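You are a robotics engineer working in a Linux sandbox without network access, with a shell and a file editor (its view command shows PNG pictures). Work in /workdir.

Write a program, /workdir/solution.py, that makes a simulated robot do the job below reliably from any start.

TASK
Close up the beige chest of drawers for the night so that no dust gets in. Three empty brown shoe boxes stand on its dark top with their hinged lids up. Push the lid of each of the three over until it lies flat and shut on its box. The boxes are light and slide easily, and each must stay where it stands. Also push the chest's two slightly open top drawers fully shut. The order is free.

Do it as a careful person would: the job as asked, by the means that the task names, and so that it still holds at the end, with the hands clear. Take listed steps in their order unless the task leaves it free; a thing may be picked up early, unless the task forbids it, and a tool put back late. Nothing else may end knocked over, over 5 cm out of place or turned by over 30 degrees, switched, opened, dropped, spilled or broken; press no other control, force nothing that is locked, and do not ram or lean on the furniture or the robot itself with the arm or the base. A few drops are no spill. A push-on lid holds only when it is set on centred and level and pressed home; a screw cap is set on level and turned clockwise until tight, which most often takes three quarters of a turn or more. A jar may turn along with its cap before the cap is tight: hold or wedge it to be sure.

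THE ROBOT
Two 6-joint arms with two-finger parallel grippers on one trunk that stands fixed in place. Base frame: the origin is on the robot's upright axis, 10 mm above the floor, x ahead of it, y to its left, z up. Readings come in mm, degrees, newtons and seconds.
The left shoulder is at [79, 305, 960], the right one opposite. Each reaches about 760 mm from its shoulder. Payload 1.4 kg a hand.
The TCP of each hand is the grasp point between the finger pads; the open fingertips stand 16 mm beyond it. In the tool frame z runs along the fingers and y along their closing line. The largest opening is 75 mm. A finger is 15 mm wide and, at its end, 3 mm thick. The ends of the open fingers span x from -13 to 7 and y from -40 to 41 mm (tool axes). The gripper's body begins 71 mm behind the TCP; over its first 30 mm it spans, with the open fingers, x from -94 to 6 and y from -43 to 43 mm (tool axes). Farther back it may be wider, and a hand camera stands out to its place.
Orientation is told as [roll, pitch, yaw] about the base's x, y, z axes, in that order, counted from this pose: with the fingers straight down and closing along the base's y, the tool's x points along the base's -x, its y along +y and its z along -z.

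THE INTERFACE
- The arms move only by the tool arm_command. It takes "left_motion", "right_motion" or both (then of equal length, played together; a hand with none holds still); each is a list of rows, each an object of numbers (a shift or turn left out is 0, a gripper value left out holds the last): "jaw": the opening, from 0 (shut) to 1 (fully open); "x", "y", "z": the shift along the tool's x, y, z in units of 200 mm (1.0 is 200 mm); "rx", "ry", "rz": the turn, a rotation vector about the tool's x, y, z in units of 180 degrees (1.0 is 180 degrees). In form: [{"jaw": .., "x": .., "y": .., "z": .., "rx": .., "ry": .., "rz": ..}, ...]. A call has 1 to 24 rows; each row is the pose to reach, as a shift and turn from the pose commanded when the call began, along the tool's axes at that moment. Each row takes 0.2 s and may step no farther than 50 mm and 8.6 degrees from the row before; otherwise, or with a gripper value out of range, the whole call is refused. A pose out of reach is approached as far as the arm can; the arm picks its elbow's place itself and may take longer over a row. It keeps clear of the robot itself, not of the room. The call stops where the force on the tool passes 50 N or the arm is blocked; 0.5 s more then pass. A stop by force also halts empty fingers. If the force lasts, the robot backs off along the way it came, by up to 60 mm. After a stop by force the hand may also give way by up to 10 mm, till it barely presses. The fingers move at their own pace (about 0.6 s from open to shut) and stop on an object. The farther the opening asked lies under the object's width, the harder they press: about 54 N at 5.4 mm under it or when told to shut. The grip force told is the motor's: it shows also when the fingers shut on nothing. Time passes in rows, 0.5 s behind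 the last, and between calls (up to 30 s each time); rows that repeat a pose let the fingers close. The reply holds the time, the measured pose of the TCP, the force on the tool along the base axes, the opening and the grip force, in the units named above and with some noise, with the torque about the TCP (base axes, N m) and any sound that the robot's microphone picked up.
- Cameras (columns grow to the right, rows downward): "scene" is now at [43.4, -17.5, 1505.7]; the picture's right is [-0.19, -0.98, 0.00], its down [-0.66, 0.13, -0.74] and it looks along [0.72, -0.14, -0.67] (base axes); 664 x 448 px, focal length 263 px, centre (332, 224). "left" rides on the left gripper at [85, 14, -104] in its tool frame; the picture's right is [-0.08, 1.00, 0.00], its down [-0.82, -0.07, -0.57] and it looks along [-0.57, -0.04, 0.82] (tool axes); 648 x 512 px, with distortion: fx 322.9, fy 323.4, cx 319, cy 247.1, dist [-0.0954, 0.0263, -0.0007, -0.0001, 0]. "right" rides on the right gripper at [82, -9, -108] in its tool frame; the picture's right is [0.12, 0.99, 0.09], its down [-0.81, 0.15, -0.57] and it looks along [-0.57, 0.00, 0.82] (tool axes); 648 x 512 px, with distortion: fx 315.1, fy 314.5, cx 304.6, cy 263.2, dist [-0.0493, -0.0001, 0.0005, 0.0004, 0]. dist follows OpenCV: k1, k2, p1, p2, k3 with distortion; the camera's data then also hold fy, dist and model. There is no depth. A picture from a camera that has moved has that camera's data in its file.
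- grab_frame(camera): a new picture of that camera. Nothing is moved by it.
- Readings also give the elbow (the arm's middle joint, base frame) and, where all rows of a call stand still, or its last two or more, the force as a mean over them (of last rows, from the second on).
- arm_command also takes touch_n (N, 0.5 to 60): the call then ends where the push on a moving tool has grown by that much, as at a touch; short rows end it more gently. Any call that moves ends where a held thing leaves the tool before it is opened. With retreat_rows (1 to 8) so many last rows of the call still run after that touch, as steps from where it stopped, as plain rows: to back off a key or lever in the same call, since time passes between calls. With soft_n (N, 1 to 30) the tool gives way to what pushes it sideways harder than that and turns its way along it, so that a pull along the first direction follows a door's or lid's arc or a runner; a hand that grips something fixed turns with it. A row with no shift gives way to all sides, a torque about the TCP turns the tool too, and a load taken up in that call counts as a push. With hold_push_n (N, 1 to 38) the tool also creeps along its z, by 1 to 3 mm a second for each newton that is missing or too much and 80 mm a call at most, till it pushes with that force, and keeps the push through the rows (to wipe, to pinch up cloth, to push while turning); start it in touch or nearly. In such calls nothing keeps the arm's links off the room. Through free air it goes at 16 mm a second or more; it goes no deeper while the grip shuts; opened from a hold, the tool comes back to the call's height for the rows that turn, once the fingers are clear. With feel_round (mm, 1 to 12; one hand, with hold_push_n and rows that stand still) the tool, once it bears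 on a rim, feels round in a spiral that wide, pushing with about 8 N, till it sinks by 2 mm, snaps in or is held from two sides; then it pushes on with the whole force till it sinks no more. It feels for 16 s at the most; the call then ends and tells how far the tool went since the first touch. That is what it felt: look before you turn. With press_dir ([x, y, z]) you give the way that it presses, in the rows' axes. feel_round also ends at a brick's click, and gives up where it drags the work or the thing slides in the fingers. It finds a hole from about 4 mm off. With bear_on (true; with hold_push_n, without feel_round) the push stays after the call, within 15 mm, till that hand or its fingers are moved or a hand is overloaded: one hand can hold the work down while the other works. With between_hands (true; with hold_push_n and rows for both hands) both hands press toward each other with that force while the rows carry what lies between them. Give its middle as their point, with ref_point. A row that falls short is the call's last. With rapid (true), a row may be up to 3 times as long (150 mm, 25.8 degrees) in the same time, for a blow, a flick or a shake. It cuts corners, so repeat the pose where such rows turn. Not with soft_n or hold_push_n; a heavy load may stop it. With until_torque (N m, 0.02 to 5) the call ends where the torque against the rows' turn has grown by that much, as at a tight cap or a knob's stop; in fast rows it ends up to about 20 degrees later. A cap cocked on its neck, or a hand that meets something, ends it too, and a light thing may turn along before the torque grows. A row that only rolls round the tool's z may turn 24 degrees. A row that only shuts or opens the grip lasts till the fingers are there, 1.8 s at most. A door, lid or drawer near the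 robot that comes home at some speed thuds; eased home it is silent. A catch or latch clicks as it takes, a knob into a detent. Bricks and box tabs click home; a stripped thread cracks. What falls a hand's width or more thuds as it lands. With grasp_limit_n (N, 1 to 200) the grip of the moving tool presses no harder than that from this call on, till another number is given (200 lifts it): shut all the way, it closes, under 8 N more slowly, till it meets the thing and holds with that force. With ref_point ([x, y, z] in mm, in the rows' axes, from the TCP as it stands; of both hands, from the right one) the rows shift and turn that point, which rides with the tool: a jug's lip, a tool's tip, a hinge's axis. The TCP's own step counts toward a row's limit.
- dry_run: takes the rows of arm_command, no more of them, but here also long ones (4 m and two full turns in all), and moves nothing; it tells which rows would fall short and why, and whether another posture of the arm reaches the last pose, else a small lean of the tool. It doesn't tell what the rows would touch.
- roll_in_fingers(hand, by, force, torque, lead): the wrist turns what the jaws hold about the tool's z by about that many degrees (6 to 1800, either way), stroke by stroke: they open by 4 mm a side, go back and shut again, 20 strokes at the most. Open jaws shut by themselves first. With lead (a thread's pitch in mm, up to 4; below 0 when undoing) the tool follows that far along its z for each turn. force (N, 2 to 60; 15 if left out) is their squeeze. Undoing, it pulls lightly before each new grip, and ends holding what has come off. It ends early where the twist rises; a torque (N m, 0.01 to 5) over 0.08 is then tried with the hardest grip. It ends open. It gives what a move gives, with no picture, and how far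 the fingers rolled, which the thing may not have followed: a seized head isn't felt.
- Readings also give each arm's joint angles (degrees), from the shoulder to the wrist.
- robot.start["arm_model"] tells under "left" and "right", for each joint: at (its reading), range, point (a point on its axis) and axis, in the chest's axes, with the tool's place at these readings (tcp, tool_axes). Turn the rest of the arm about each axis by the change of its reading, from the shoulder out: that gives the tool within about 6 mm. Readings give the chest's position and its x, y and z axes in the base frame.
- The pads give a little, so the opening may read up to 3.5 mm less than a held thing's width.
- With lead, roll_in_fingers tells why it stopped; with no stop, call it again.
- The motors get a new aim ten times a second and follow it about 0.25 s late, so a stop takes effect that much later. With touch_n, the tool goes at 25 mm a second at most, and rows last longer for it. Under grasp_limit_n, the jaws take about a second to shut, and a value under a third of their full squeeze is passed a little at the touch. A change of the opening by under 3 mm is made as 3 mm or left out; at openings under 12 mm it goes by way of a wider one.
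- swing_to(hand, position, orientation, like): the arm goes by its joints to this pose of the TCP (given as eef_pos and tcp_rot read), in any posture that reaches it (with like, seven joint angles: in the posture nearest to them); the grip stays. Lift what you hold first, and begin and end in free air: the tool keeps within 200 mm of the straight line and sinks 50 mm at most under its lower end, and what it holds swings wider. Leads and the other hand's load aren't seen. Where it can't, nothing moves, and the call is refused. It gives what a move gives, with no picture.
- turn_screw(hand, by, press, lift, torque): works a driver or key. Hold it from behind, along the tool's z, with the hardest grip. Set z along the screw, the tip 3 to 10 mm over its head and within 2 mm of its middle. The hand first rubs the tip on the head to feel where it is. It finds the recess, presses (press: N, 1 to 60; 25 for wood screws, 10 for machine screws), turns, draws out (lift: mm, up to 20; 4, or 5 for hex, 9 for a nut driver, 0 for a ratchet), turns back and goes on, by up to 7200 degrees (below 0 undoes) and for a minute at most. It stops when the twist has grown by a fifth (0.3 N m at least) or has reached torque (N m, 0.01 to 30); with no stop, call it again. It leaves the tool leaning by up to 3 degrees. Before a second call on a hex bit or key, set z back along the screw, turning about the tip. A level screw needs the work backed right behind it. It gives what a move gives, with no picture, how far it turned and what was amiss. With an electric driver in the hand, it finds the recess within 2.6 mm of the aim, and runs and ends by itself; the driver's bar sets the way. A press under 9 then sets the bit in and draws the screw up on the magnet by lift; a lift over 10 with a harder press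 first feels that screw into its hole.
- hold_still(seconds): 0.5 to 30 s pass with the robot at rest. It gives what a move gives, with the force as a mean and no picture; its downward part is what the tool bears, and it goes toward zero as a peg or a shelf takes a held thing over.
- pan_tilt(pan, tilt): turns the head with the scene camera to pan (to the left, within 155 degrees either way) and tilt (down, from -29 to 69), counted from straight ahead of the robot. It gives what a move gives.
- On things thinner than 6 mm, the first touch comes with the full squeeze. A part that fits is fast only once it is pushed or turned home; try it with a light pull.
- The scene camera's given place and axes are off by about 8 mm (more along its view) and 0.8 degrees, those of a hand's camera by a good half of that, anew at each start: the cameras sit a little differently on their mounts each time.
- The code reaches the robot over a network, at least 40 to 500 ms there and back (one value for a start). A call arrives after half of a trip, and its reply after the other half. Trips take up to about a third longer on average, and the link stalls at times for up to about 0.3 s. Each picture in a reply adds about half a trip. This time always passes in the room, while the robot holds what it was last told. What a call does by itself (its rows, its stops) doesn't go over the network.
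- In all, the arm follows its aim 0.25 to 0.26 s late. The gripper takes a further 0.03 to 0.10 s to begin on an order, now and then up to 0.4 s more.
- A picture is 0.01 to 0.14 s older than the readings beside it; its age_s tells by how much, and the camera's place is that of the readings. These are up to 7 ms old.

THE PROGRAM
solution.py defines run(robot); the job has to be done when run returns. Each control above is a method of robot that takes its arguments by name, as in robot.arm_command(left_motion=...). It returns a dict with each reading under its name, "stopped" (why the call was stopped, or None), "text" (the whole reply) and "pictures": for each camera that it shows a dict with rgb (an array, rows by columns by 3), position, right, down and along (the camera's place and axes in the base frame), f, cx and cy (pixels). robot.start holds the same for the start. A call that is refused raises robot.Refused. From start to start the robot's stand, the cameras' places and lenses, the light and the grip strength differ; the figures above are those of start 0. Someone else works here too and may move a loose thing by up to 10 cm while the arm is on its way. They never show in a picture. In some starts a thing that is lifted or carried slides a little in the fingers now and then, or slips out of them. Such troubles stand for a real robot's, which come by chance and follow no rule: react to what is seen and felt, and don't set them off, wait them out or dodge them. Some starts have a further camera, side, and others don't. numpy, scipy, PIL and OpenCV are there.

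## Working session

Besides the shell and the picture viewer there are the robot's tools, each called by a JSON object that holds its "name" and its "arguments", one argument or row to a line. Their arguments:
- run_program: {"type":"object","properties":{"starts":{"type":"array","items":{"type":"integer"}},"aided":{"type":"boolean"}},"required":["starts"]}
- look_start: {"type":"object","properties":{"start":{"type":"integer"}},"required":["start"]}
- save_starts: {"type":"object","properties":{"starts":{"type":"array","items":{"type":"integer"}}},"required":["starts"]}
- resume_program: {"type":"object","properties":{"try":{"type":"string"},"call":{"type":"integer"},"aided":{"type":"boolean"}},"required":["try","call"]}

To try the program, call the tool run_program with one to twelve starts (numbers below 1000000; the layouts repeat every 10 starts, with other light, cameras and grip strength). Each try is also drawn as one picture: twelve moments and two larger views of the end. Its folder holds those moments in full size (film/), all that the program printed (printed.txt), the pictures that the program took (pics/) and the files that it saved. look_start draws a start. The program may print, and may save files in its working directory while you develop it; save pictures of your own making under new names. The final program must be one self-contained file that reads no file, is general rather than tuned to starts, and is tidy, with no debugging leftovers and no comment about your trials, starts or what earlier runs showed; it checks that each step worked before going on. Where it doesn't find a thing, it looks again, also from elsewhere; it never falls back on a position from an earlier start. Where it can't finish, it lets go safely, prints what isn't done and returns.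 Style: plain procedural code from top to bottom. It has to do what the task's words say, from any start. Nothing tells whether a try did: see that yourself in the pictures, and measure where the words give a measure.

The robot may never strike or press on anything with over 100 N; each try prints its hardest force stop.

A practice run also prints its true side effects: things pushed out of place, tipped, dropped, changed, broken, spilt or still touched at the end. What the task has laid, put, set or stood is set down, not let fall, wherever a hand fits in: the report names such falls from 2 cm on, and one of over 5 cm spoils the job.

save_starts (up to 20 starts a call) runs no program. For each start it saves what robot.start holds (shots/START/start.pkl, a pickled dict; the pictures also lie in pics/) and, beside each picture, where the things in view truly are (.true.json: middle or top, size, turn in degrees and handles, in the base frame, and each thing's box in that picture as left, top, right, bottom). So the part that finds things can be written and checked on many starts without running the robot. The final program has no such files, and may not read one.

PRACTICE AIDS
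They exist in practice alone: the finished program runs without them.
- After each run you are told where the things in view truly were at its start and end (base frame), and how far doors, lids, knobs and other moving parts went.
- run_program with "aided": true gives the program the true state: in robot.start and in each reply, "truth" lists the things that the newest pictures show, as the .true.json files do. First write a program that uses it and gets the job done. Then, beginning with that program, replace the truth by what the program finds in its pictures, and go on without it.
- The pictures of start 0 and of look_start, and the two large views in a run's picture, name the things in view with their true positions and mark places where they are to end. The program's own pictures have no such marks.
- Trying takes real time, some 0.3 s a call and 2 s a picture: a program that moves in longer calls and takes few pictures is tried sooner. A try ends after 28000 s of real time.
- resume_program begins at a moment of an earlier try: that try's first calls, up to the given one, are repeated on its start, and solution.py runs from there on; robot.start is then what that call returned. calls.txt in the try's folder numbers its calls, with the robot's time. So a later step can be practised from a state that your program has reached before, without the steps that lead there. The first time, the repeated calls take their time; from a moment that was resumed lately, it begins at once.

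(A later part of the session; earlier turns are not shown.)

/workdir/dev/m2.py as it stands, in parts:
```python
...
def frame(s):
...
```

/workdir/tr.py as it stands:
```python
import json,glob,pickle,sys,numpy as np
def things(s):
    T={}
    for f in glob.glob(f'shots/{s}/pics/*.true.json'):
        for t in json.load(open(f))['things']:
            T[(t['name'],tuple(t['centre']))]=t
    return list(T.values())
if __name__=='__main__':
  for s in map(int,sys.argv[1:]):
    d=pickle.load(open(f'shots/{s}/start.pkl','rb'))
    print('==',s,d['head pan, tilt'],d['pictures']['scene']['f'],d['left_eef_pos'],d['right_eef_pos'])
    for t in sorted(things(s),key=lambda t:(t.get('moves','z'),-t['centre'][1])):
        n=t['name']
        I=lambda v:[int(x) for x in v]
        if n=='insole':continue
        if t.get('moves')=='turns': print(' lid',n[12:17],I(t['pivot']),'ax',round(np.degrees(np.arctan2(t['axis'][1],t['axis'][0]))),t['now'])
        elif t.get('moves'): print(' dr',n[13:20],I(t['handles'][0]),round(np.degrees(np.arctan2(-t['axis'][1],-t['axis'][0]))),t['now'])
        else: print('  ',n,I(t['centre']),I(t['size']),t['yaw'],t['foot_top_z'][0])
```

View /workdir/v/a.png

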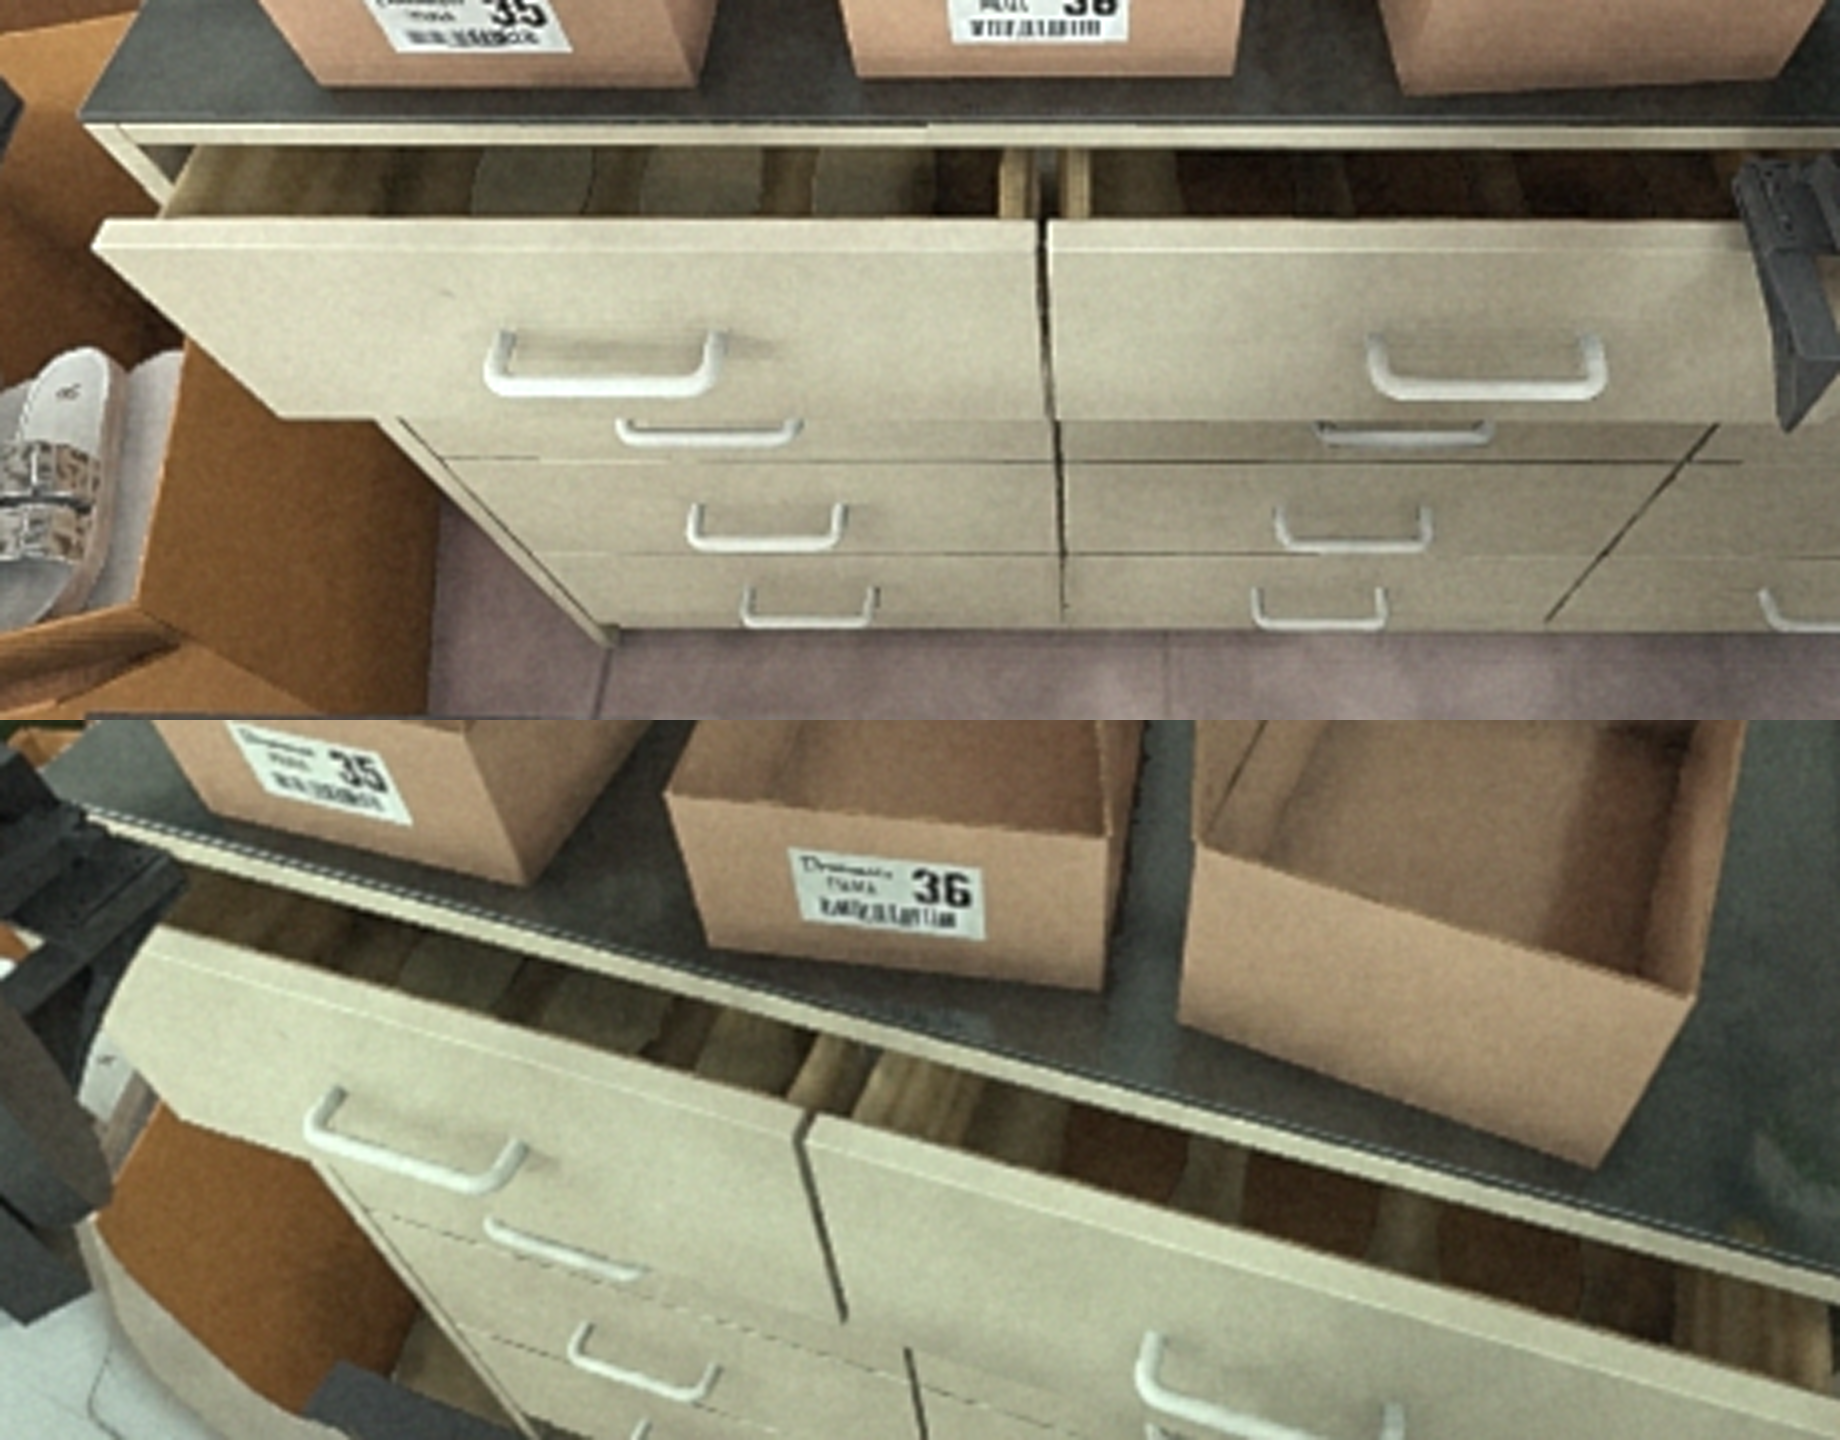

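```bash
cd /workdir; cat > dev/a_geom.py <<'E'
import cv2
import numpy as np
from scipy.spatial.transform import Rotation

# ---------------------------------------------------------------- geometry

UP = np.array([0.0, 0.0, 1.0])


def turn(axis, degrees):
    """Rotation matrices about base axis 0, 1 or 2, one for each angle given."""
    angle = np.radians(degrees)
    i, j = (axis + 1) % 3, (axis + 2) % 3
    m = np.zeros(np.shape(angle) + (3, 3))
    m[..., axis, axis] = 1
    m[..., i, i] = m[..., j, j] = np.cos(angle)
    m[..., j, i] = np.sin(angle)
    m[..., i, j] = -np.sin(angle)
    return m


def unit(v):
    return v / np.maximum(np.linalg.norm(v, axis=-1, keepdims=True), 1e-9)


def block(origin, axes, low, high):
    """A cuboid as (middle, axes, half sizes), from two of its corners in the given frame."""
    low, high = np.asarray(low, float), np.asarray(high, float)
    return origin + axes @ (low + high) / 2, axes, np.abs(high - low) / 2


def distance_to(solid, points):
    """Signed distance of points from a cuboid."""
    middle, axes, half = solid
    over = np.abs((points - middle) @ axes) - half
    outside = np.maximum(over, 0)
    deepest = np.maximum(np.maximum(over[..., 0], over[..., 1]), over[..., 2])
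    return np.sqrt(np.einsum("...i,...i", outside, outside)) + np.minimum(deepest, 0)


E
cat > dev/c_arm.py <<'E'
# ---------------------------------------------------------------- the arms

SIDE = {"left": 1, "right": -1}
FINGERS_DOWN = np.diag([-1.0, 1.0, -1.0])
FINGERS_AHEAD = turn(1, 90.0)
UPPER_ARM = 264.0
FOREARM = np.array([245.0, 0.0, 60.0])
WRIST_LINK = 74.0
WRIST_TO_TCP = np.array([44.0, 0.0, 166.3])
JOINT_LOW = np.array([-140.0, -88.0, 2.0, -88.0, -88.0, -118.0])
JOINT_HIGH = np.array([140.0, 118.0, 175.0, 88.0, 88.0, 118.0])
STRAIGHTEST_ELBOW = 30.0
TIP = np.array([-3.0, 0.0, 10.0])
TIP_RADIUS = 7.0

# Balls (x, y, z, radius in the tool frame) that cover the shut fingers, and the hand with its camera.
FINGER_BALLS = np.array([[*TIP, TIP_RADIUS], [-6, 0, -8, 10], [-10, 0, -28, 15], [-28, 0, -32, 12],
                         [-16, 0, -52, 23], [-45, 0, -56, 22]])
HAND_BALLS = np.array([[-72, 0, -72, 22], [-18, 24, -88, 28], [-18, -24, -88, 28], [-70, 24, -88, 28],
                       [-70, -24, -88, 28], [-44, 0, -125, 34], [-80, 0, -115, 24], [-44, 0, -166, 38],
                       [15, 0, -125, 15], [50, 0, -122, 17], [93, 0, -118, 26]])
TOOL_BALLS = np.vstack([FINGER_BALLS, HAND_BALLS])
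BALL_RADII = np.r_[TOOL_BALLS[:, 3], 44, 44, 38, 38, 38, 48, 38, 38, 38]
FINGERS = slice(0, len(FINGER_BALLS))
TOOL = slice(0, len(TOOL_BALLS))
BEHIND_FINGERS = slice(len(FINGER_BALLS), None)
TRUNK = [block(np.zeros(3), np.eye(3), [-70, -410, 850], [152, 410, 893]),
         block(np.zeros(3), np.eye(3), [-70, -28, 890], [-12, 28, 1500]),
         block(np.zeros(3), np.eye(3), [-130, -110, 1440], [70, 110, 1620])]


def shoulder_axis(hand):
    return np.array([60.0, 300.0 * SIDE[hand], 960.0])


def rest_joints(hand):
    """The arm turned out to its side, clear of the work and of the head camera's view."""
    return np.array([88.0 * SIDE[hand], -10.0, 105.0, 70.0, 0.0, 0.0])


def forward(hand, q):
    """TCP, tool axes and the middles of the arm's balls, for joint angles q (..., 6)."""
    q = np.moveaxis(np.asarray(q, float), -1, 0)
    axes = turn(2, q[0])
    shoulder = shoulder_axis(hand) + axes[..., 0] * 20
    axes = axes @ turn(1, q[1])
    elbow = shoulder + axes[..., 2] * UPPER_ARM
    axes = axes @ turn(1, q[2] - 90)
    forearm = [elbow + axes @ [x, 0, 55] for x in (180, 115, 50)]
    bend = elbow + axes @ FOREARM
    axes = axes @ turn(1, q[3])
    wrist = bend + axes[..., 0] * WRIST_LINK
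    links = [wrist + axes[..., 2] * 55, bend, *forearm]
    links += [shoulder + (elbow - shoulder) * t for t in (1, 0.75, 0.5, 0.25)]
    axes = axes @ turn(2, q[4]) @ turn(0, q[5]) @ FINGERS_AHEAD
    tcp = wrist + axes @ WRIST_TO_TCP
    tool = tcp[..., None, :] + TOOL_BALLS[:, :3] @ np.swapaxes(axes, -1, -2)
    return tcp, axes, np.concatenate([tool, np.stack(links, -2)], -2)


def inverse(hand, tcp, axes):
    """Elbow-up joint angles for TCP poses. A pose out of reach gives a straight elbow."""
    wrist = tcp - axes @ WRIST_TO_TCP - shoulder_axis(hand)
    swing = np.arctan2(wrist[..., 1], wrist[..., 0])
    m = turn(2, -np.degrees(swing)) @ axes @ FINGERS_AHEAD.T
    pitch = np.arctan2(-m[..., 2, 0], m[..., 0, 0])
    out = np.hypot(wrist[..., 0], wrist[..., 1]) - 20 - WRIST_LINK * np.cos(pitch)
    high = wrist[..., 2] + WRIST_LINK * np.sin(pitch)
    a, b, c = UPPER_ARM, np.linalg.norm(FOREARM), np.hypot(out, high)
    lift = np.arctan2(out, high) - np.arccos(np.clip((a * a + c * c - b * b) / (2 * a * c), -1, 1))
    elbow = np.arccos(np.clip((c * c - a * a - b * b) / (2 * a * b), -1, 1)) + np.arctan2(FOREARM[2], FOREARM[0])
    return np.degrees(np.stack([swing, lift, elbow, pitch - lift - elbow + np.pi / 2,
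                                np.arcsin(np.clip(m[..., 1, 0], -1, 1)),
                                np.arctan2(-m[..., 1, 2], m[..., 1, 1])], -1))


def joint_room(q):
    """Degrees left to the nearest joint end, to a stretched elbow or to the wrist lying over the shoulder."""
    lift, fore, pitch = np.radians([q[..., 1], q[..., 1] + q[..., 2] - 90, q[..., 1:4].sum(-1) - 90])
    wrist_out = (20 + UPPER_ARM * np.sin(lift) + FOREARM[0] * np.cos(fore) + FOREARM[2] * np.sin(fore)
                 + WRIST_LINK * np.cos(pitch))
    ends = np.minimum(q - JOINT_LOW, JOINT_HIGH - q).min(-1)
    return np.minimum(ends, np.minimum(q[..., 2] - STRAIGHTEST_ELBOW, (wrist_out - 70) / 4))


def room_to(solids, balls, part=slice(None)):
    """The least gap between that part of the arm and any of the solids."""
    room = np.full(balls.shape[:-2], 1000.0)
    for solid in solids:
        room = np.minimum(room, (distance_to(solid, balls[..., part, :]) - BALL_RADII[part]).min(-1))
    return room


def room_to_self(hand, balls):
    """The least gap to the robot's own body and to the space behind its back."""
    foot = block(shoulder_axis(hand), np.eye(3), [-42, -42, -70], [48, 42, 35])
    apart = np.linalg.norm(balls[..., TOOL, None, :] - balls[..., None, -3:, :], axis=-1)
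    upper_arm = (apart - BALL_RADII[TOOL, None] - BALL_RADII[-3:]).min((-1, -2))
    behind = (balls[..., 0] - BALL_RADII).min(-1) + 215
    return np.min([room_to(TRUNK, balls, slice(0, -1)), room_to([foot], balls, TOOL), upper_arm, behind], 0)


def joint_line(a, b, step):
    count = int(np.abs(b - a).max() / step) + 1
    return a + (b - a) * np.linspace(0, 1, count + 1)[:, None]


def plan_way(hand, start, goal, solids):
    """Joint waypoints from start to goal that keep clear of the solids, or None."""
    def room(q):
        balls = forward(hand, q)[2]
        return np.min([room_to(solids, balls), room_to_self(hand, balls) + 20, joint_room(q) * 10], 0)

    start_room, goal_room = room(start), room(goal)

    def free(a, b):
        q = joint_line(a, b, 2.0)
        wanted = np.minimum(start_room - 3 + 0.5 * np.abs(q - start).max(-1),
                            goal_room - 3 + 0.5 * np.abs(q - goal).max(-1))
        return (room(q) >= np.minimum(wanted, 40)).all()

    if free(start, goal):
        return [start, goal]
    random = np.random.default_rng(0)
    nodes = start + (goal - start) * random.random((3000, 1))
    nodes += random.normal(size=nodes.shape) * random.uniform(5, 45, (3000, 1))
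    nodes = nodes[room(nodes) > 40][:500]
    nodes = nodes[np.argsort(np.linalg.norm(nodes - start, axis=1) + np.linalg.norm(nodes - goal, axis=1))]
    from_start, to_goal = [], []
    for node in nodes:
        first, last = free(start, node), free(node, goal)
        if first and last:
            return [start, node, goal]
        if first or last:
            (from_start if first else to_goal).append(node)
    for a in from_start[:30]:
        for b in to_goal[:30]:
            if free(a, b):
                return [start, a, b, goal]
    return None


# Hand attitudes that a stroke may use: yaw, downward pitch and roll from fingers straight ahead.
ATTITUDES = np.stack(np.meshgrid(np.arange(-70.0, 71, 10), np.arange(-20.0, 61, 8), np.arange(-100.0, 101, 20),
                                 indexing="ij"), -1)
ATTITUDE_AXES = turn(2, ATTITUDES[..., 0]) @ turn(1, ATTITUDES[..., 1]) @ turn(0, ATTITUDES[..., 2]) @ FINGERS_AHEAD


def shortfall(value, wanted, least):
    """0 where value is as large as wanted, 1 at the least allowed, infinite below that."""
    return np.where(value < least, np.inf, (np.maximum(wanted - value, 0) / (wanted - least)) ** 2)


def attitude_costs(hand, station):
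    """How poorly each attitude suits one station of a stroke.

    A station holds the fingertip's place (tip), solids to keep well clear of (avoid), solids that only
    the fingers may come close to (near) and, for a firm push, its direction (push).
    """
    q = inverse(hand, station["tip"] - ATTITUDE_AXES @ TIP, ATTITUDE_AXES)
    cost = shortfall(joint_room(q), 25, 5)
    ok = np.isfinite(cost)
    _, axes, balls = forward(hand, q[ok])
    tip_room = min(room_to(station["near"], station["tip"][None], slice(0, 1)), 4)
    more = (shortfall(room_to_self(hand, balls), 35, 10)
            + shortfall(room_to(station["avoid"], balls), 40, 10)
            + 2 * shortfall(room_to(station["near"], balls, BEHIND_FINGERS), 30, 8)
            + shortfall(room_to(station["near"], balls, slice(1, FINGERS.stop)) - tip_room, 0, -12))
    if "push" in station:
        lever = np.cross(station["tip"] - balls[:, len(TOOL_BALLS) + 1], station["push"])
        more += (np.linalg.norm(lever, axis=-1) / 150) ** 2
    cost[ok] += more
    return cost + 0.05 * (ATTITUDES[..., 2] / 100) ** 2


def plan_stroke(hand, stations):
    """The best run of attitudes along the stations, as (cost, TCP poses); the cost is infinite if none fits."""
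    grid = ATTITUDES.shape[:3]
    shifts = np.array(list(np.ndindex(3, 3, 3))) - 1
    total, came_from = attitude_costs(hand, stations[0]), []
    for station in stations[1:]:
        if not np.isfinite(total).any():
            break
        padded = np.pad(total, 1, constant_values=np.inf)
        options = np.array([padded[tuple(slice(1 + d, 1 + d + n) for d, n in zip(shift, grid))]
                            + np.abs(shift) @ [0.15, 0.1, 0.3] for shift in shifts])
        came_from.append(options.argmin(0))
        total = options.min(0) + attitude_costs(hand, station)
    if not np.isfinite(total).any():
        return np.inf, None
    cells = [np.unravel_index(total.argmin(), grid)]
    for choice in reversed(came_from):
        cells.insert(0, tuple(cells[0] + shifts[choice[cells[0]]]))
    return total.min(), [(s["tip"] - ATTITUDE_AXES[c] @ TIP, ATTITUDE_AXES[c]) for s, c in zip(stations, cells)]


E
cat > dev/truthw.py <<'E'
def true_world(T):
    d=[[t for t in T if n+' column first' in t['name']][0] for n in ('first','second')]
    h1,h2=[np.array(x['handles'][0]) for x in d]
    u=-unit(np.array(d[0]['axis']))
    for _ in range(2):
        v=unit(h1-h2+np.array(d[0]['centre'])-d[1]['centre']+2*u*(d[0]['now']-d[1]['now']));u=np.array([v[1],-v[0],0])
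    s=d[0]['shut_open'][1]/420
    o=(h1+h2)/2+u*((d[0]['now']+d[1]['now'])/2+HANDLE_OUT*s)
    L=[[t for t in T if n in t['name']][0] for n in ('five','six','seven')]
    top=np.mean([L[0]['pivot'][2]-110*s,L[2]['pivot'][2]-126*s])
    w={'chest':np.array([o[0],o[1],np.degrees(np.arctan2(u[1],u[0])),s,top-1000*s]),'drawers':np.array([x['now'] for x in d]),'boxes':[]}
    for l,sg,H in zip(L,(1,1,-1),(108,108,124)):
        a=unit(np.array(l['axis']))*sg
        c=np.array(l['pivot'])+np.cross(UP,a)*sg*100.5*s
        w['boxes'].append(np.array([c[0],c[1],np.degrees(np.arctan2(a[1],a[0])),l['now'],H,1.0,sg]))
    return w
E
cat > dev/b_model.py <<'E'
# ---------------------------------------------------------------- the chest and the boxes
#
# The scene is a dict. "chest" holds x, y (on its front, between the two open drawers), yaw, the
# workplace's scale and the floor's height. "drawers" holds how far each of the two stands out.
# Each of "boxes" holds x, y, yaw, lid angle, height, size factor and the side that its lid
# falls to (1 left, -1 right). The measures below are proportions: all are multiplied by the scale.

X, Y, YAW = 0, 1, 2
SCALE, FLOOR = 3, 4
ANGLE, HEIGHT, SIZE, FALLS = 3, 4, 5, 6

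CHEST_HEIGHT, CHEST_DEPTH, CHEST_LEFT, CHEST_RIGHT = 1000.0, 950.0, 506.0, -994.0
DRAWER_WIDTH, DRAWER_TOP, DRAWER_BOTTOM, DRAWER_BOARD = 488.0, -27.0, -255.0, 18.0
HANDLE_LEVEL, HANDLE_OUT, HANDLE_HALF = -126.0, 32.0, 70.0
BOX_LENGTH, BOX_WIDTH, LID_WIDTH, FLAP = 300.0, 201.0, 205.0, 46.0


def chest_frame(chest):
    """Origin on the top's front edge; x into the chest, y to the left."""
    return np.array([chest[X], chest[Y], chest[FLOOR] + CHEST_HEIGHT * chest[SCALE]]), turn(2, chest[YAW])


def box_frames(chest, box):
    """The hinge's near end, the box's axes (along, across, up), the lid's (along, out, its back) and the scale."""
    size = chest[SCALE] * box[SIZE]
    axes = turn(2, box[YAW]) * [1, box[FALLS], 1]
    foot = np.array([box[X], box[Y], chest_frame(chest)[0][2]])
    hinge = foot + axes @ [-BOX_LENGTH / 2, -BOX_WIDTH / 2, box[HEIGHT] + 2] * size
    return hinge, axes, axes @ turn(0, box[ANGLE]), size


def box_solids(chest, box):
    """Body, lid and flap."""
    hinge, axes, lid, size = box_frames(chest, box)
    length, reach = BOX_LENGTH * size, LID_WIDTH * size
    return [block(hinge, axes, [0, 0, -(box[HEIGHT] + 2) * size], [length, BOX_WIDTH * size, -2]),
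            block(hinge, lid, [0, 0, -1], [length, reach, 1]),
            block(hinge, lid, [0, reach - 2, -FLAP * size], [length, reach, 0])]


def drawer_middle(index):
    return DRAWER_WIDTH * (0.5 - index)


def drawer_solids(chest, index, out):
    """A top drawer that stands out so far, and its handle."""
    origin, axes = chest_frame(chest)
    s = chest[SCALE]
    front = origin + axes @ [-out, drawer_middle(index) * s, 0]
    return [block(front, axes, np.array([0, -DRAWER_WIDTH / 2, DRAWER_BOTTOM]) * s,
                  np.array([400, DRAWER_WIDTH / 2, DRAWER_TOP]) * s),
            block(front, axes, np.array([-HANDLE_OUT - 6, -HANDLE_HALF, HANDLE_LEVEL - 6]) * s,
                  np.array([0, HANDLE_HALF, HANDLE_LEVEL + 6]) * s)]


def chest_solid(chest):
    return block(*chest_frame(chest), np.array([0, CHEST_RIGHT, -CHEST_HEIGHT]) * chest[SCALE],
                 np.array([CHEST_DEPTH, CHEST_LEFT, 0]) * chest[SCALE])


def clutter_solids(scene):
    """The room over the top beside and behind the boxes, where other things may stand."""
    origin, axes = chest_frame(scene["chest"])
    s = scene["chest"][SCALE]
    across = [(np.r_[box[:2], 0] - origin) @ axes[:, 1] for box in scene["boxes"]]
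    beside = min(across, default=CHEST_LEFT + 200) - BOX_WIDTH / 2 * s - 45
    return [block(origin, axes, [20, CHEST_RIGHT * s, 0], [CHEST_DEPTH * s, beside, 290 * s]),
            block(origin, axes, [390 * s, CHEST_RIGHT * s, 0], [CHEST_DEPTH * s, CHEST_LEFT * s, 290 * s])]


def scene_solids(scene, boxes=True, without_drawer=None):
    chest = scene["chest"]
    solids = [chest_solid(chest)] + clutter_solids(scene)
    for index, out in enumerate([*scene["drawers"], 0]):
        if index != without_drawer:
            solids += drawer_solids(chest, index, out)
    if boxes:
        solids += [solid for box in scene["boxes"] for solid in box_solids(chest, box)]
    return solids


E
cat > dev/d_plan.py <<'E'
# ---------------------------------------------------------------- planning the pushes

def with_angle(box, angle):
    box = box.copy()
    box[ANGLE] = angle
    return box


def lid_stations(scene, index, depth, below=24, shrink=45):
    """The fingertip's way to shut one lid, touching it `depth` from its near end.

    The way spirals in towards the hinge, so that the finger's rub presses the box onto the top.
    """
    chest, box = scene["chest"], scene["boxes"][index]
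    hinge, axes, lid, size = box_frames(chest, box)
    avoid = scene_solids(scene, boxes=False)
    others = [solid for i, other in enumerate(scene["boxes"]) if i != index for solid in box_solids(chest, other)]
    radius = LID_WIDTH * size - below
    touch = hinge + lid @ [depth, radius, 0]
    gap = min([distance_to(solid, touch) for solid in others], default=100)
    behind = min(gap / 2, 26)
    near = others + box_solids(chest, box)
    stations = [{"tip": hinge + lid @ [along, radius, behind], "avoid": avoid, "near": near}
                for along in (-55, depth / 2, depth)]
    count = int(box[ANGLE] / 18) + 1
    for angle in np.linspace(box[ANGLE], 0, count + 1):
        moved = with_angle(box, angle)
        out = radius - shrink * (box[ANGLE] - angle) / 90
        stations.append({"tip": hinge + box_frames(chest, moved)[2] @ [depth, out, TIP_RADIUS + 1],
                         "avoid": avoid, "near": others + box_solids(chest, moved)})
    stations.append({**stations[-1], "tip": stations[-1]["tip"] + 55 * UP})
    return stations


def drawer_stations(scene, index, aside):
    """The fingertip's way to push a drawer shut, above its handle and so far aside from its middle."""
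    chest, out = scene["chest"], scene["drawers"][index]
    origin, axes = chest_frame(chest)
    spot = origin + axes @ [0, drawer_middle(index) + aside, -70] * chest[SCALE]
    body, *avoid = scene_solids(scene, without_drawer=index)
    return [{"tip": spot - axes[:, 0] * (ahead + TIP_RADIUS), "avoid": avoid, "push": axes[:, 0],
             "near": [body] + drawer_solids(chest, index, min(ahead, out))} for ahead in (out + 35, out, out / 2, 0)]


E
cat > dev/t_plan.py <<'E'
import sys,time;sys.path[:0]=['dev','.']
for f in ['a_geom','b_model','c_arm','d_plan','truthw']: exec(open(f'dev/{f}.py').read())
from tr import things
np.set_printoptions(precision=1,suppress=True,linewidth=170)
def att(R): return tuple(int(x) for x in np.round(Rotation.from_matrix(R@FINGERS_AHEAD.T).as_euler('ZYX',degrees=True)))
for s in range(11):
    w=true_world(things(s));print('==',s);t=time.time()
    for i in range(2):
        c=[(*plan_stroke(h,drawer_stations(w,i,a)),h,a) for h in SIDE for a in (0,-90,90,-180,180)]
        b=min(c,key=lambda x:x[0])
        way=b[1] and plan_way(b[2],rest_joints(b[2]),inverse(b[2],*b[1][0]),scene_solids(w))
        print(' D',i,np.array([x[0] for x in c]),b[1] and (att(b[1][0][1]),att(b[1][-1][1])),way and len(way))
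    w['drawers'][:]=0
    for i in range(3):
        c=[(*plan_stroke(h,lid_stations(w,i,a)),h,a) for h in SIDE for a in (30,60,100,140)]
        b=min(c,key=lambda x:x[0])
        way=b[1] and plan_way(b[2],rest_joints(b[2]),inverse(b[2],*b[1][0]),scene_solids(w))
        print(' L',i,np.array([x[0] for x in c]),b[1] and (att(b[1][0][1]),att(b[1][-1][1])),way and len(way))
print(time.time()-t)
E
python3 dev/t_plan.py
```

```text
== 0
 D 0 [1.7 1.1 3.  1.9 1.9 2.  1.9 2.  1.9 5.8] ((-10, 12, 80), (-10, 12, 80)) 3
 D 1 [4.1 inf 2.3 inf 1.7 5.9 3.7 4.  2.  3.5] ((-10, 12, 80), (-10, 12, 80)) None
 L 0 [0.  0.4 1.2 5.3 1.7 inf inf inf] ((0, 4, 0), (0, 4, 0)) 3
 L 1 [4.1 inf inf inf 1.7 inf inf inf] ((0, -4, -80), (10, 4, -60)) 3
 L 2 [inf inf inf inf 0.  2.7 inf inf] ((-20, 12, 0), (-20, 12, 0)) 3
== 1
 D 0 [1.  2.6 1.1 4.4 0.9 inf 8.2 inf 4.7 inf] ((0, 4, -80), (0, 4, -80)) 2
 D 1 [2.9 3.5 2.4 4.3 2.9 3.4 3.6 3.1 4.3 3.3] ((-10, 20, 80), (0, 12, 80)) 4
 L 0 [0.  0.2 0.5 1.4 inf inf inf inf] ((10, 4, 0), (10, 4, 0)) 2
 L 1 [0.  1.7 inf inf 0.8 6.1 inf inf] ((0, 4, 0), (0, 4, 0)) 3
 L 2 [0.1 3.6 inf inf 0.7 inf inf inf] ((-30, 20, 40), (-30, 20, 40)) 3
== 2
 D 0 [2.3 5.4 1.6 7.7 1.8 inf 9.8 inf 7.3 inf] ((10, 12, -100), (10, 12, -100)) 2
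 D 1 [4.1 3.9 4.  3.8 4.9 3.9 3.5 4.2 3.9 4.9] ((10, 28, -80), (10, 12, -80)) 3
 L 0 [0.1 0.2 0.3 0.9 inf inf inf inf] ((50, 20, 0), (50, 20, 0)) 2
 L 1 [0.3 9.4 inf inf 0.5 inf inf inf] ((0, 4, 20), (10, 4, 20)) 3
 L 2 [0.1 3.1 inf inf 0.5 9.1 inf inf] ((-10, 4, 0), (-10, 4, 0)) 3
== 3
 D 0 [ 1.9  3.9  1.6  6.6  1.6  inf 11.   inf  7.4  inf] ((10, 12, -100), (0, 12, -100)) 2
 D 1 [4.3 4.6 4.1 4.9 4.8 4.6 4.7 4.5 5.4 4.9] ((-10, 36, 80), (-10, 20, 80)) 3
 L 0 [0.  0.2 0.5 1.4 inf inf inf inf] ((40, 20, 0), (40, 20, 0)) 2
 L 1 [0.1 4.5 inf inf 0.1 7.9 inf inf] ((0, 4, 20), (0, 4, 20)) 3
 L 2 [0.3 5.3 inf inf 0.8 inf inf inf] ((-10, 20, 20), (-20, 20, 20)) 3
== 4
 D 0 [0.8 1.4 0.7 2.8 0.6 inf inf inf 5.3 inf] ((0, 4, -80), (0, 4, -80)) 2
 D 1 [1.7 1.9 1.5 2.2 1.7 1.9 2.  1.9 2.5 2.5] ((0, 20, 80), (0, 12, 80)) 3
 L 0 [0.  0.2 0.7 2.3 inf inf inf inf] ((10, 4, 0), (10, 4, 0)) 2
 L 1 [0.4 inf inf inf 1.  inf inf inf] ((0, -4, -20), (10, -4, -20)) 3
 L 2 [ 0.1  3.8  inf  inf  0.6 12.   inf  inf] ((-20, -4, 20), (-20, -4, 20)) 3
== 5
 D 0 [2.1 3.7 1.1 5.9 1.3 inf 7.7 inf 4.9 inf] ((0, 12, -100), (0, 12, -100)) 2
 D 1 [3.8 4.1 3.3 4.4 3.6 4.  4.1 3.7 4.5 4.3] ((-10, 28, 80), (-10, 20, 80)) 3
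 L 0 [0.  0.  0.3 1.  inf inf inf inf] ((20, 20, 0), (20, 20, 0)) 2
 L 1 [0.1 2.5 5.6 inf 0.6 9.1 inf inf] ((0, -4, 20), (0, -4, 20)) 3
 L 2 [0.  0.7 4.1 inf 0.2 3.1 inf inf] ((-30, 20, 0), (-30, 20, 0)) 3
== 6
 D 0 [2.5 3.7 1.4 5.9 1.4 inf inf inf inf inf] ((10, 12, -100), (10, 12, -100)) 2
 D 1 [3.9 3.9 4.  3.8 4.2 3.9 3.6 4.2 3.6 4.6] ((0, 36, -80), (0, 20, -80)) 3
 L 0 [0.  0.  0.2 0.5 inf inf inf inf] ((20, 20, 0), (20, 20, 0)) 2
 L 1 [0.  0.6 1.3 6.4 0.5 6.2 inf inf] ((10, 12, 0), (10, 12, 0)) 3
 L 2 [0.  0.  0.3 4.  0.1 1.7 inf inf] ((-40, 28, 0), (-40, 28, 0)) 3
== 7
 D 0 [0.9 1.  0.8 1.7 1.1 0.8 1.3 1.  2.7 1.2] ((-10, 4, 80), (0, 4, 80)) 3
 D 1 [inf inf inf inf inf 0.9 0.9 1.3 1.1 2.5] ((-10, 4, 80), (0, 4, 80)) 3
 L 0 [1.  inf inf inf 0.  0.4 1.5 inf] ((10, 4, 0), (10, 4, 0)) 2
 L 1 [inf inf inf inf 0.4 inf inf inf] ((0, -4, -20), (10, -4, -20)) 3
 L 2 [inf inf inf inf 0.  2.7 inf inf] ((-20, 4, 0), (-20, 4, 0)) 2
== 8
 D 0 [1.6 1.  2.5 1.8 1.3 1.4 0.8 4.9 0.7 inf] ((0, 12, -100), (0, 4, -100)) 3
 D 1 [1.6 5.  0.8 inf 0.7 1.7 2.6 1.  1.5 1.8] ((0, 12, 100), (0, 4, 100)) 3
 L 0 [0.  0.5 1.2 4.9 inf inf inf inf] ((10, 4, 0), (10, 4, 0)) 3
 L 1 [0.1 5.5 inf inf 0.  4.3 inf inf] ((10, 4, 0), (10, 4, 0)) 3
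 L 2 [inf inf inf inf 0.  5.9 inf inf] ((-10, 4, 0), (-10, 4, 0)) 3
== 9
 D 0 [4.3 3.  4.4 3.4 2.5 3.3 3.  6.1 2.9 inf] ((-10, 20, -100), (-10, 12, -100)) 2
 D 1 [2.9 4.  2.9 9.3 2.8 3.1 5.2 2.6 3.  3.4] ((0, 28, -80), (-10, 12, -80)) 3
 L 0 [0.  0.5 0.8 2.4 5.2 inf inf inf] ((10, 4, 0), (10, 4, 0)) 3
 L 1 [0.5 inf inf inf 0.4 inf inf inf] ((0, -4, 0), (10, -4, 0)) 3
 L 2 [1.4 inf inf inf 0.  2.5 inf inf] ((-10, 20, 0), (-10, 20, 0)) 3
== 10
 D 0 [ 3.9  3.7  4.4  4.5  2.4  3.9  4.   5.   4.4 10.3] ((-30, 20, -100), (-30, 12, -100)) 3
 D 1 [6.2 7.6 5.4 inf 4.8 6.  8.2 5.3 6.5 5.6] ((-10, 36, 80), (-10, 20, 80)) 3
 L 0 [0.  0.1 0.4 1.2 1.1 3.7 inf inf] ((0, 4, 0), (0, 4, 0)) 2
 L 1 [0.2 5.9 inf inf 0.  2.7 6.3 inf] ((0, 4, 0), (0, 4, 0)) 3
 L 2 [0.5 9.8 inf inf 0.  1.  2.9 inf] ((-20, 20, 0), (-20, 20, 0)) 3
5.854647159576416
```

```bash
cd /workdir; cat > dev/e_move.py <<'E'
# ---------------------------------------------------------------- moving
#
# `rig` holds the robot, its newest reply ("reading") and the pose last commanded to each hand ("aim").

def read_pose(reading, hand):
    axes = Rotation.from_euler("xyz", reading[hand + "_tcp_rot"], degrees=True).as_matrix() @ FINGERS_DOWN
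    return np.array(reading[hand + "_eef_pos"], float), axes


def pose_line(a, b, step):
    """Poses from a (left out) to b, at most `step` mm and a few degrees apart."""
    twist = Rotation.from_matrix(a[1].T @ b[1]).as_rotvec()
    count = int(max(np.linalg.norm(b[0] - a[0]) / step, np.degrees(np.linalg.norm(twist)) / 7)) + 1
    return [(a[0] + (b[0] - a[0]) * t, a[1] @ Rotation.from_rotvec(twist * t).as_matrix())
            for t in np.arange(1, count + 1) / count]


def move(rig, hand, poses, step=40, **options):
    """Lead the shut hand through the poses, `step` mm a row. False if it was stopped."""
    path = [rig["aim"][hand]]
    for pose in poses:
        path += pose_line(path[-1], pose, step)
    for first in range(1, len(path), 24):
        place, axes = rig["aim"][hand]
        part = path[first:first + 24]
        rows = [np.r_[(p - place) @ axes / 200, Rotation.from_matrix(axes.T @ r).as_rotvec() / np.pi, 0]
                for p, r in part]
        rows = [dict(zip(("x", "y", "z", "rx", "ry", "rz", "jaw"), row.tolist())) for row in rows]
        rig["reading"] = rig["robot"].arm_command(**{hand + "_motion": rows}, **options)
        if rig["reading"]["stopped"]:
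            rig["aim"][hand] = read_pose(rig["reading"], hand)
            return False
        rig["aim"][hand] = part[-1]
    return True


def travel(rig, hand, goal, solids):
    """Go round the solids to these joint angles. False if there is no way or the hand did not get there."""
    way = plan_way(hand, inverse(hand, *rig["aim"][hand]), goal, solids)
    if way is None:
        return False
    q = np.vstack([joint_line(a, b, 5.0)[1:] for a, b in zip(way, way[1:])])
    tcp, axes, _ = forward(hand, q)
    arrived = move(rig, hand, list(zip(tcp, axes)))
    return arrived and np.linalg.norm(read_pose(rig["reading"], hand)[0] - tcp[-1]) < 20


def settle(rig, hand):
    """Command the present aim once more as an absolute pose, so that later relative rows start from a known one."""
    place, axes = rig["aim"][hand]
    angles = Rotation.from_matrix(axes @ FINGERS_DOWN).as_euler("xyz", degrees=True)
    try:
        rig["reading"] = rig["robot"].swing_to(hand=hand, position=place.tolist(), orientation=angles.tolist())
    except rig["robot"].Refused:
        rig["aim"][hand] = read_pose(rig["reading"], hand)


E
cat > dev/x1.py <<'E'
import pickle
np.set_printoptions(precision=1,suppress=True,linewidth=170)
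LOG=[];TT={}
def upd(r):
    t=r['truth'];t=t['things'] if isinstance(t,dict) else t
    for x in t: TT[x['name']]=x
    return list(TT.values())
def snap(rig,cam,tag):
    r=rig['robot'].grab_frame(camera=cam)
    LOG.append({'tag':tag,'cam':cam,'pic':r['pictures'][cam],'truth':upd(r),'reading':{k:v for k,v in rig['reading'].items() if k not in('pictures','truth')},'aim':dict(rig['aim'])})
    pickle.dump(LOG,open('log.pkl','wb'))
def joints(r,h):
    j=r[h+'_joint angles'];s=SIDE[h]
    return np.array([-s*j[0],j[1],j[3],j[4],s*(j[5]-90),-s*j[6]])
def snd(r): return [(k,v) for k,v in r.items() if 'sound' in k or 'heard' in k]
def run(robot):
    rig={'robot':robot,'reading':robot.start,'aim':{h:read_pose(robot.start,h) for h in SIDE}}
    upd(robot.start)
    for h in SIDE:
        assert travel(rig,h,rest_joints(h),[]); settle(rig,h)
    snap(rig,'scene','first')
    w=true_world(list(TT.values()))
    o,A=chest_frame(w['chest']);c=o+A@[60,0,40]-[-40,0,1530]
    rig['reading']=robot.pan_tilt(pan=np.degrees(np.arctan2(c[1],c[0]))*.8,tilt=np.degrees(np.arctan2(-c[2],np.hypot(*c[:2]))))
    snap(rig,'scene','aimed')
    for i in range(2):
        c=[(*plan_stroke(h,drawer_stations(w,i,a)),h,a) for h in SIDE for a in (0,-90,90,-180,180)]
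        for cost,P,h,a in sorted(c,key=lambda x:x[0]+abs(x[3])/200):
            if plan_way(h,rest_joints(h),inverse(h,*P[0]),scene_solids(w)): break
        print('D',i,h,a,travel(rig,h,inverse(h,*P[0]),scene_solids(w)))
        snap(rig,h,f'dpre{i}')
        for k,p in enumerate(P[1:]+[(P[-1][0]+A[:,0]*e,P[-1][1]) for e in (12,24,36)]):
            ok=move(rig,h,[p],8);r=rig['reading'];t=true_world(upd(r))
            print('  d',t['drawers'][i],r[h+'_contact_force'],read_pose(r,h)[0]-p[0],joints(r,h)-inverse(h,*p),snd(r),r['stopped'])
            LOG.append({'tag':'dpush','hand':h,'out':t['drawers'][i],'aim':p,'reading':{k:v for k,v in r.items() if k not in('pictures','truth')}})
            if not ok or np.linalg.norm(r[h+'_contact_force'])>35: break
        move(rig,h,P[::-1],25)
        w['drawers']=true_world(upd(rig['reading']))['drawers']
        snap(rig,h,f'dpost{i}')
        assert travel(rig,h,rest_joints(h),scene_solids(w)); settle(rig,h)
        snap(rig,'scene',f'd{i}')
        w['drawers']=true_world(list(TT.values()))['drawers']
    for i in (0,2,1):
        c=[(*plan_stroke(h,lid_stations(w,i,40,35)),h) for h in SIDE]
        cost,P,h=min(c,key=lambda x:x[0])
        print('L',i,h,round(cost,1),travel(rig,h,inverse(h,*P[0]),scene_solids(w)))
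        snap(rig,h,f'lpre{i}')
        b0=w['boxes'][i]
        move(rig,h,P[1:3],15)
        print('  in',true_world(upd(rig['reading']))['boxes'][i][:4]-b0[:4])
        move(rig,h,P[3:-1],12)
        print('  arc',true_world(upd(rig['reading']))['boxes'][i][:4]-[*b0[:3],0],snd(rig['reading']))
        move(rig,h,[(P[-2][0]-22*UP,P[-2][1])],6);r=rig['reading']
        print('  press',true_world(upd(r))['boxes'][i][:4]-[*b0[:3],0],r[h+'_contact_force'],read_pose(r,h)[0]-rig['aim'][h][0],snd(r))
        move(rig,h,P[-1:],20)
        w['boxes']=true_world(upd(rig['reading']))['boxes']
        assert travel(rig,h,rest_joints(h),scene_solids(w)); settle(rig,h)
        snap(rig,'scene',f'l{i}')
        w['boxes']=true_world(list(TT.values()))['boxes']
E
cd dev; cat a_geom.py b_model.py c_arm.py d_plan.py e_move.py truthw.py x1.py > ../solution.py
```

```text
(no output)
```

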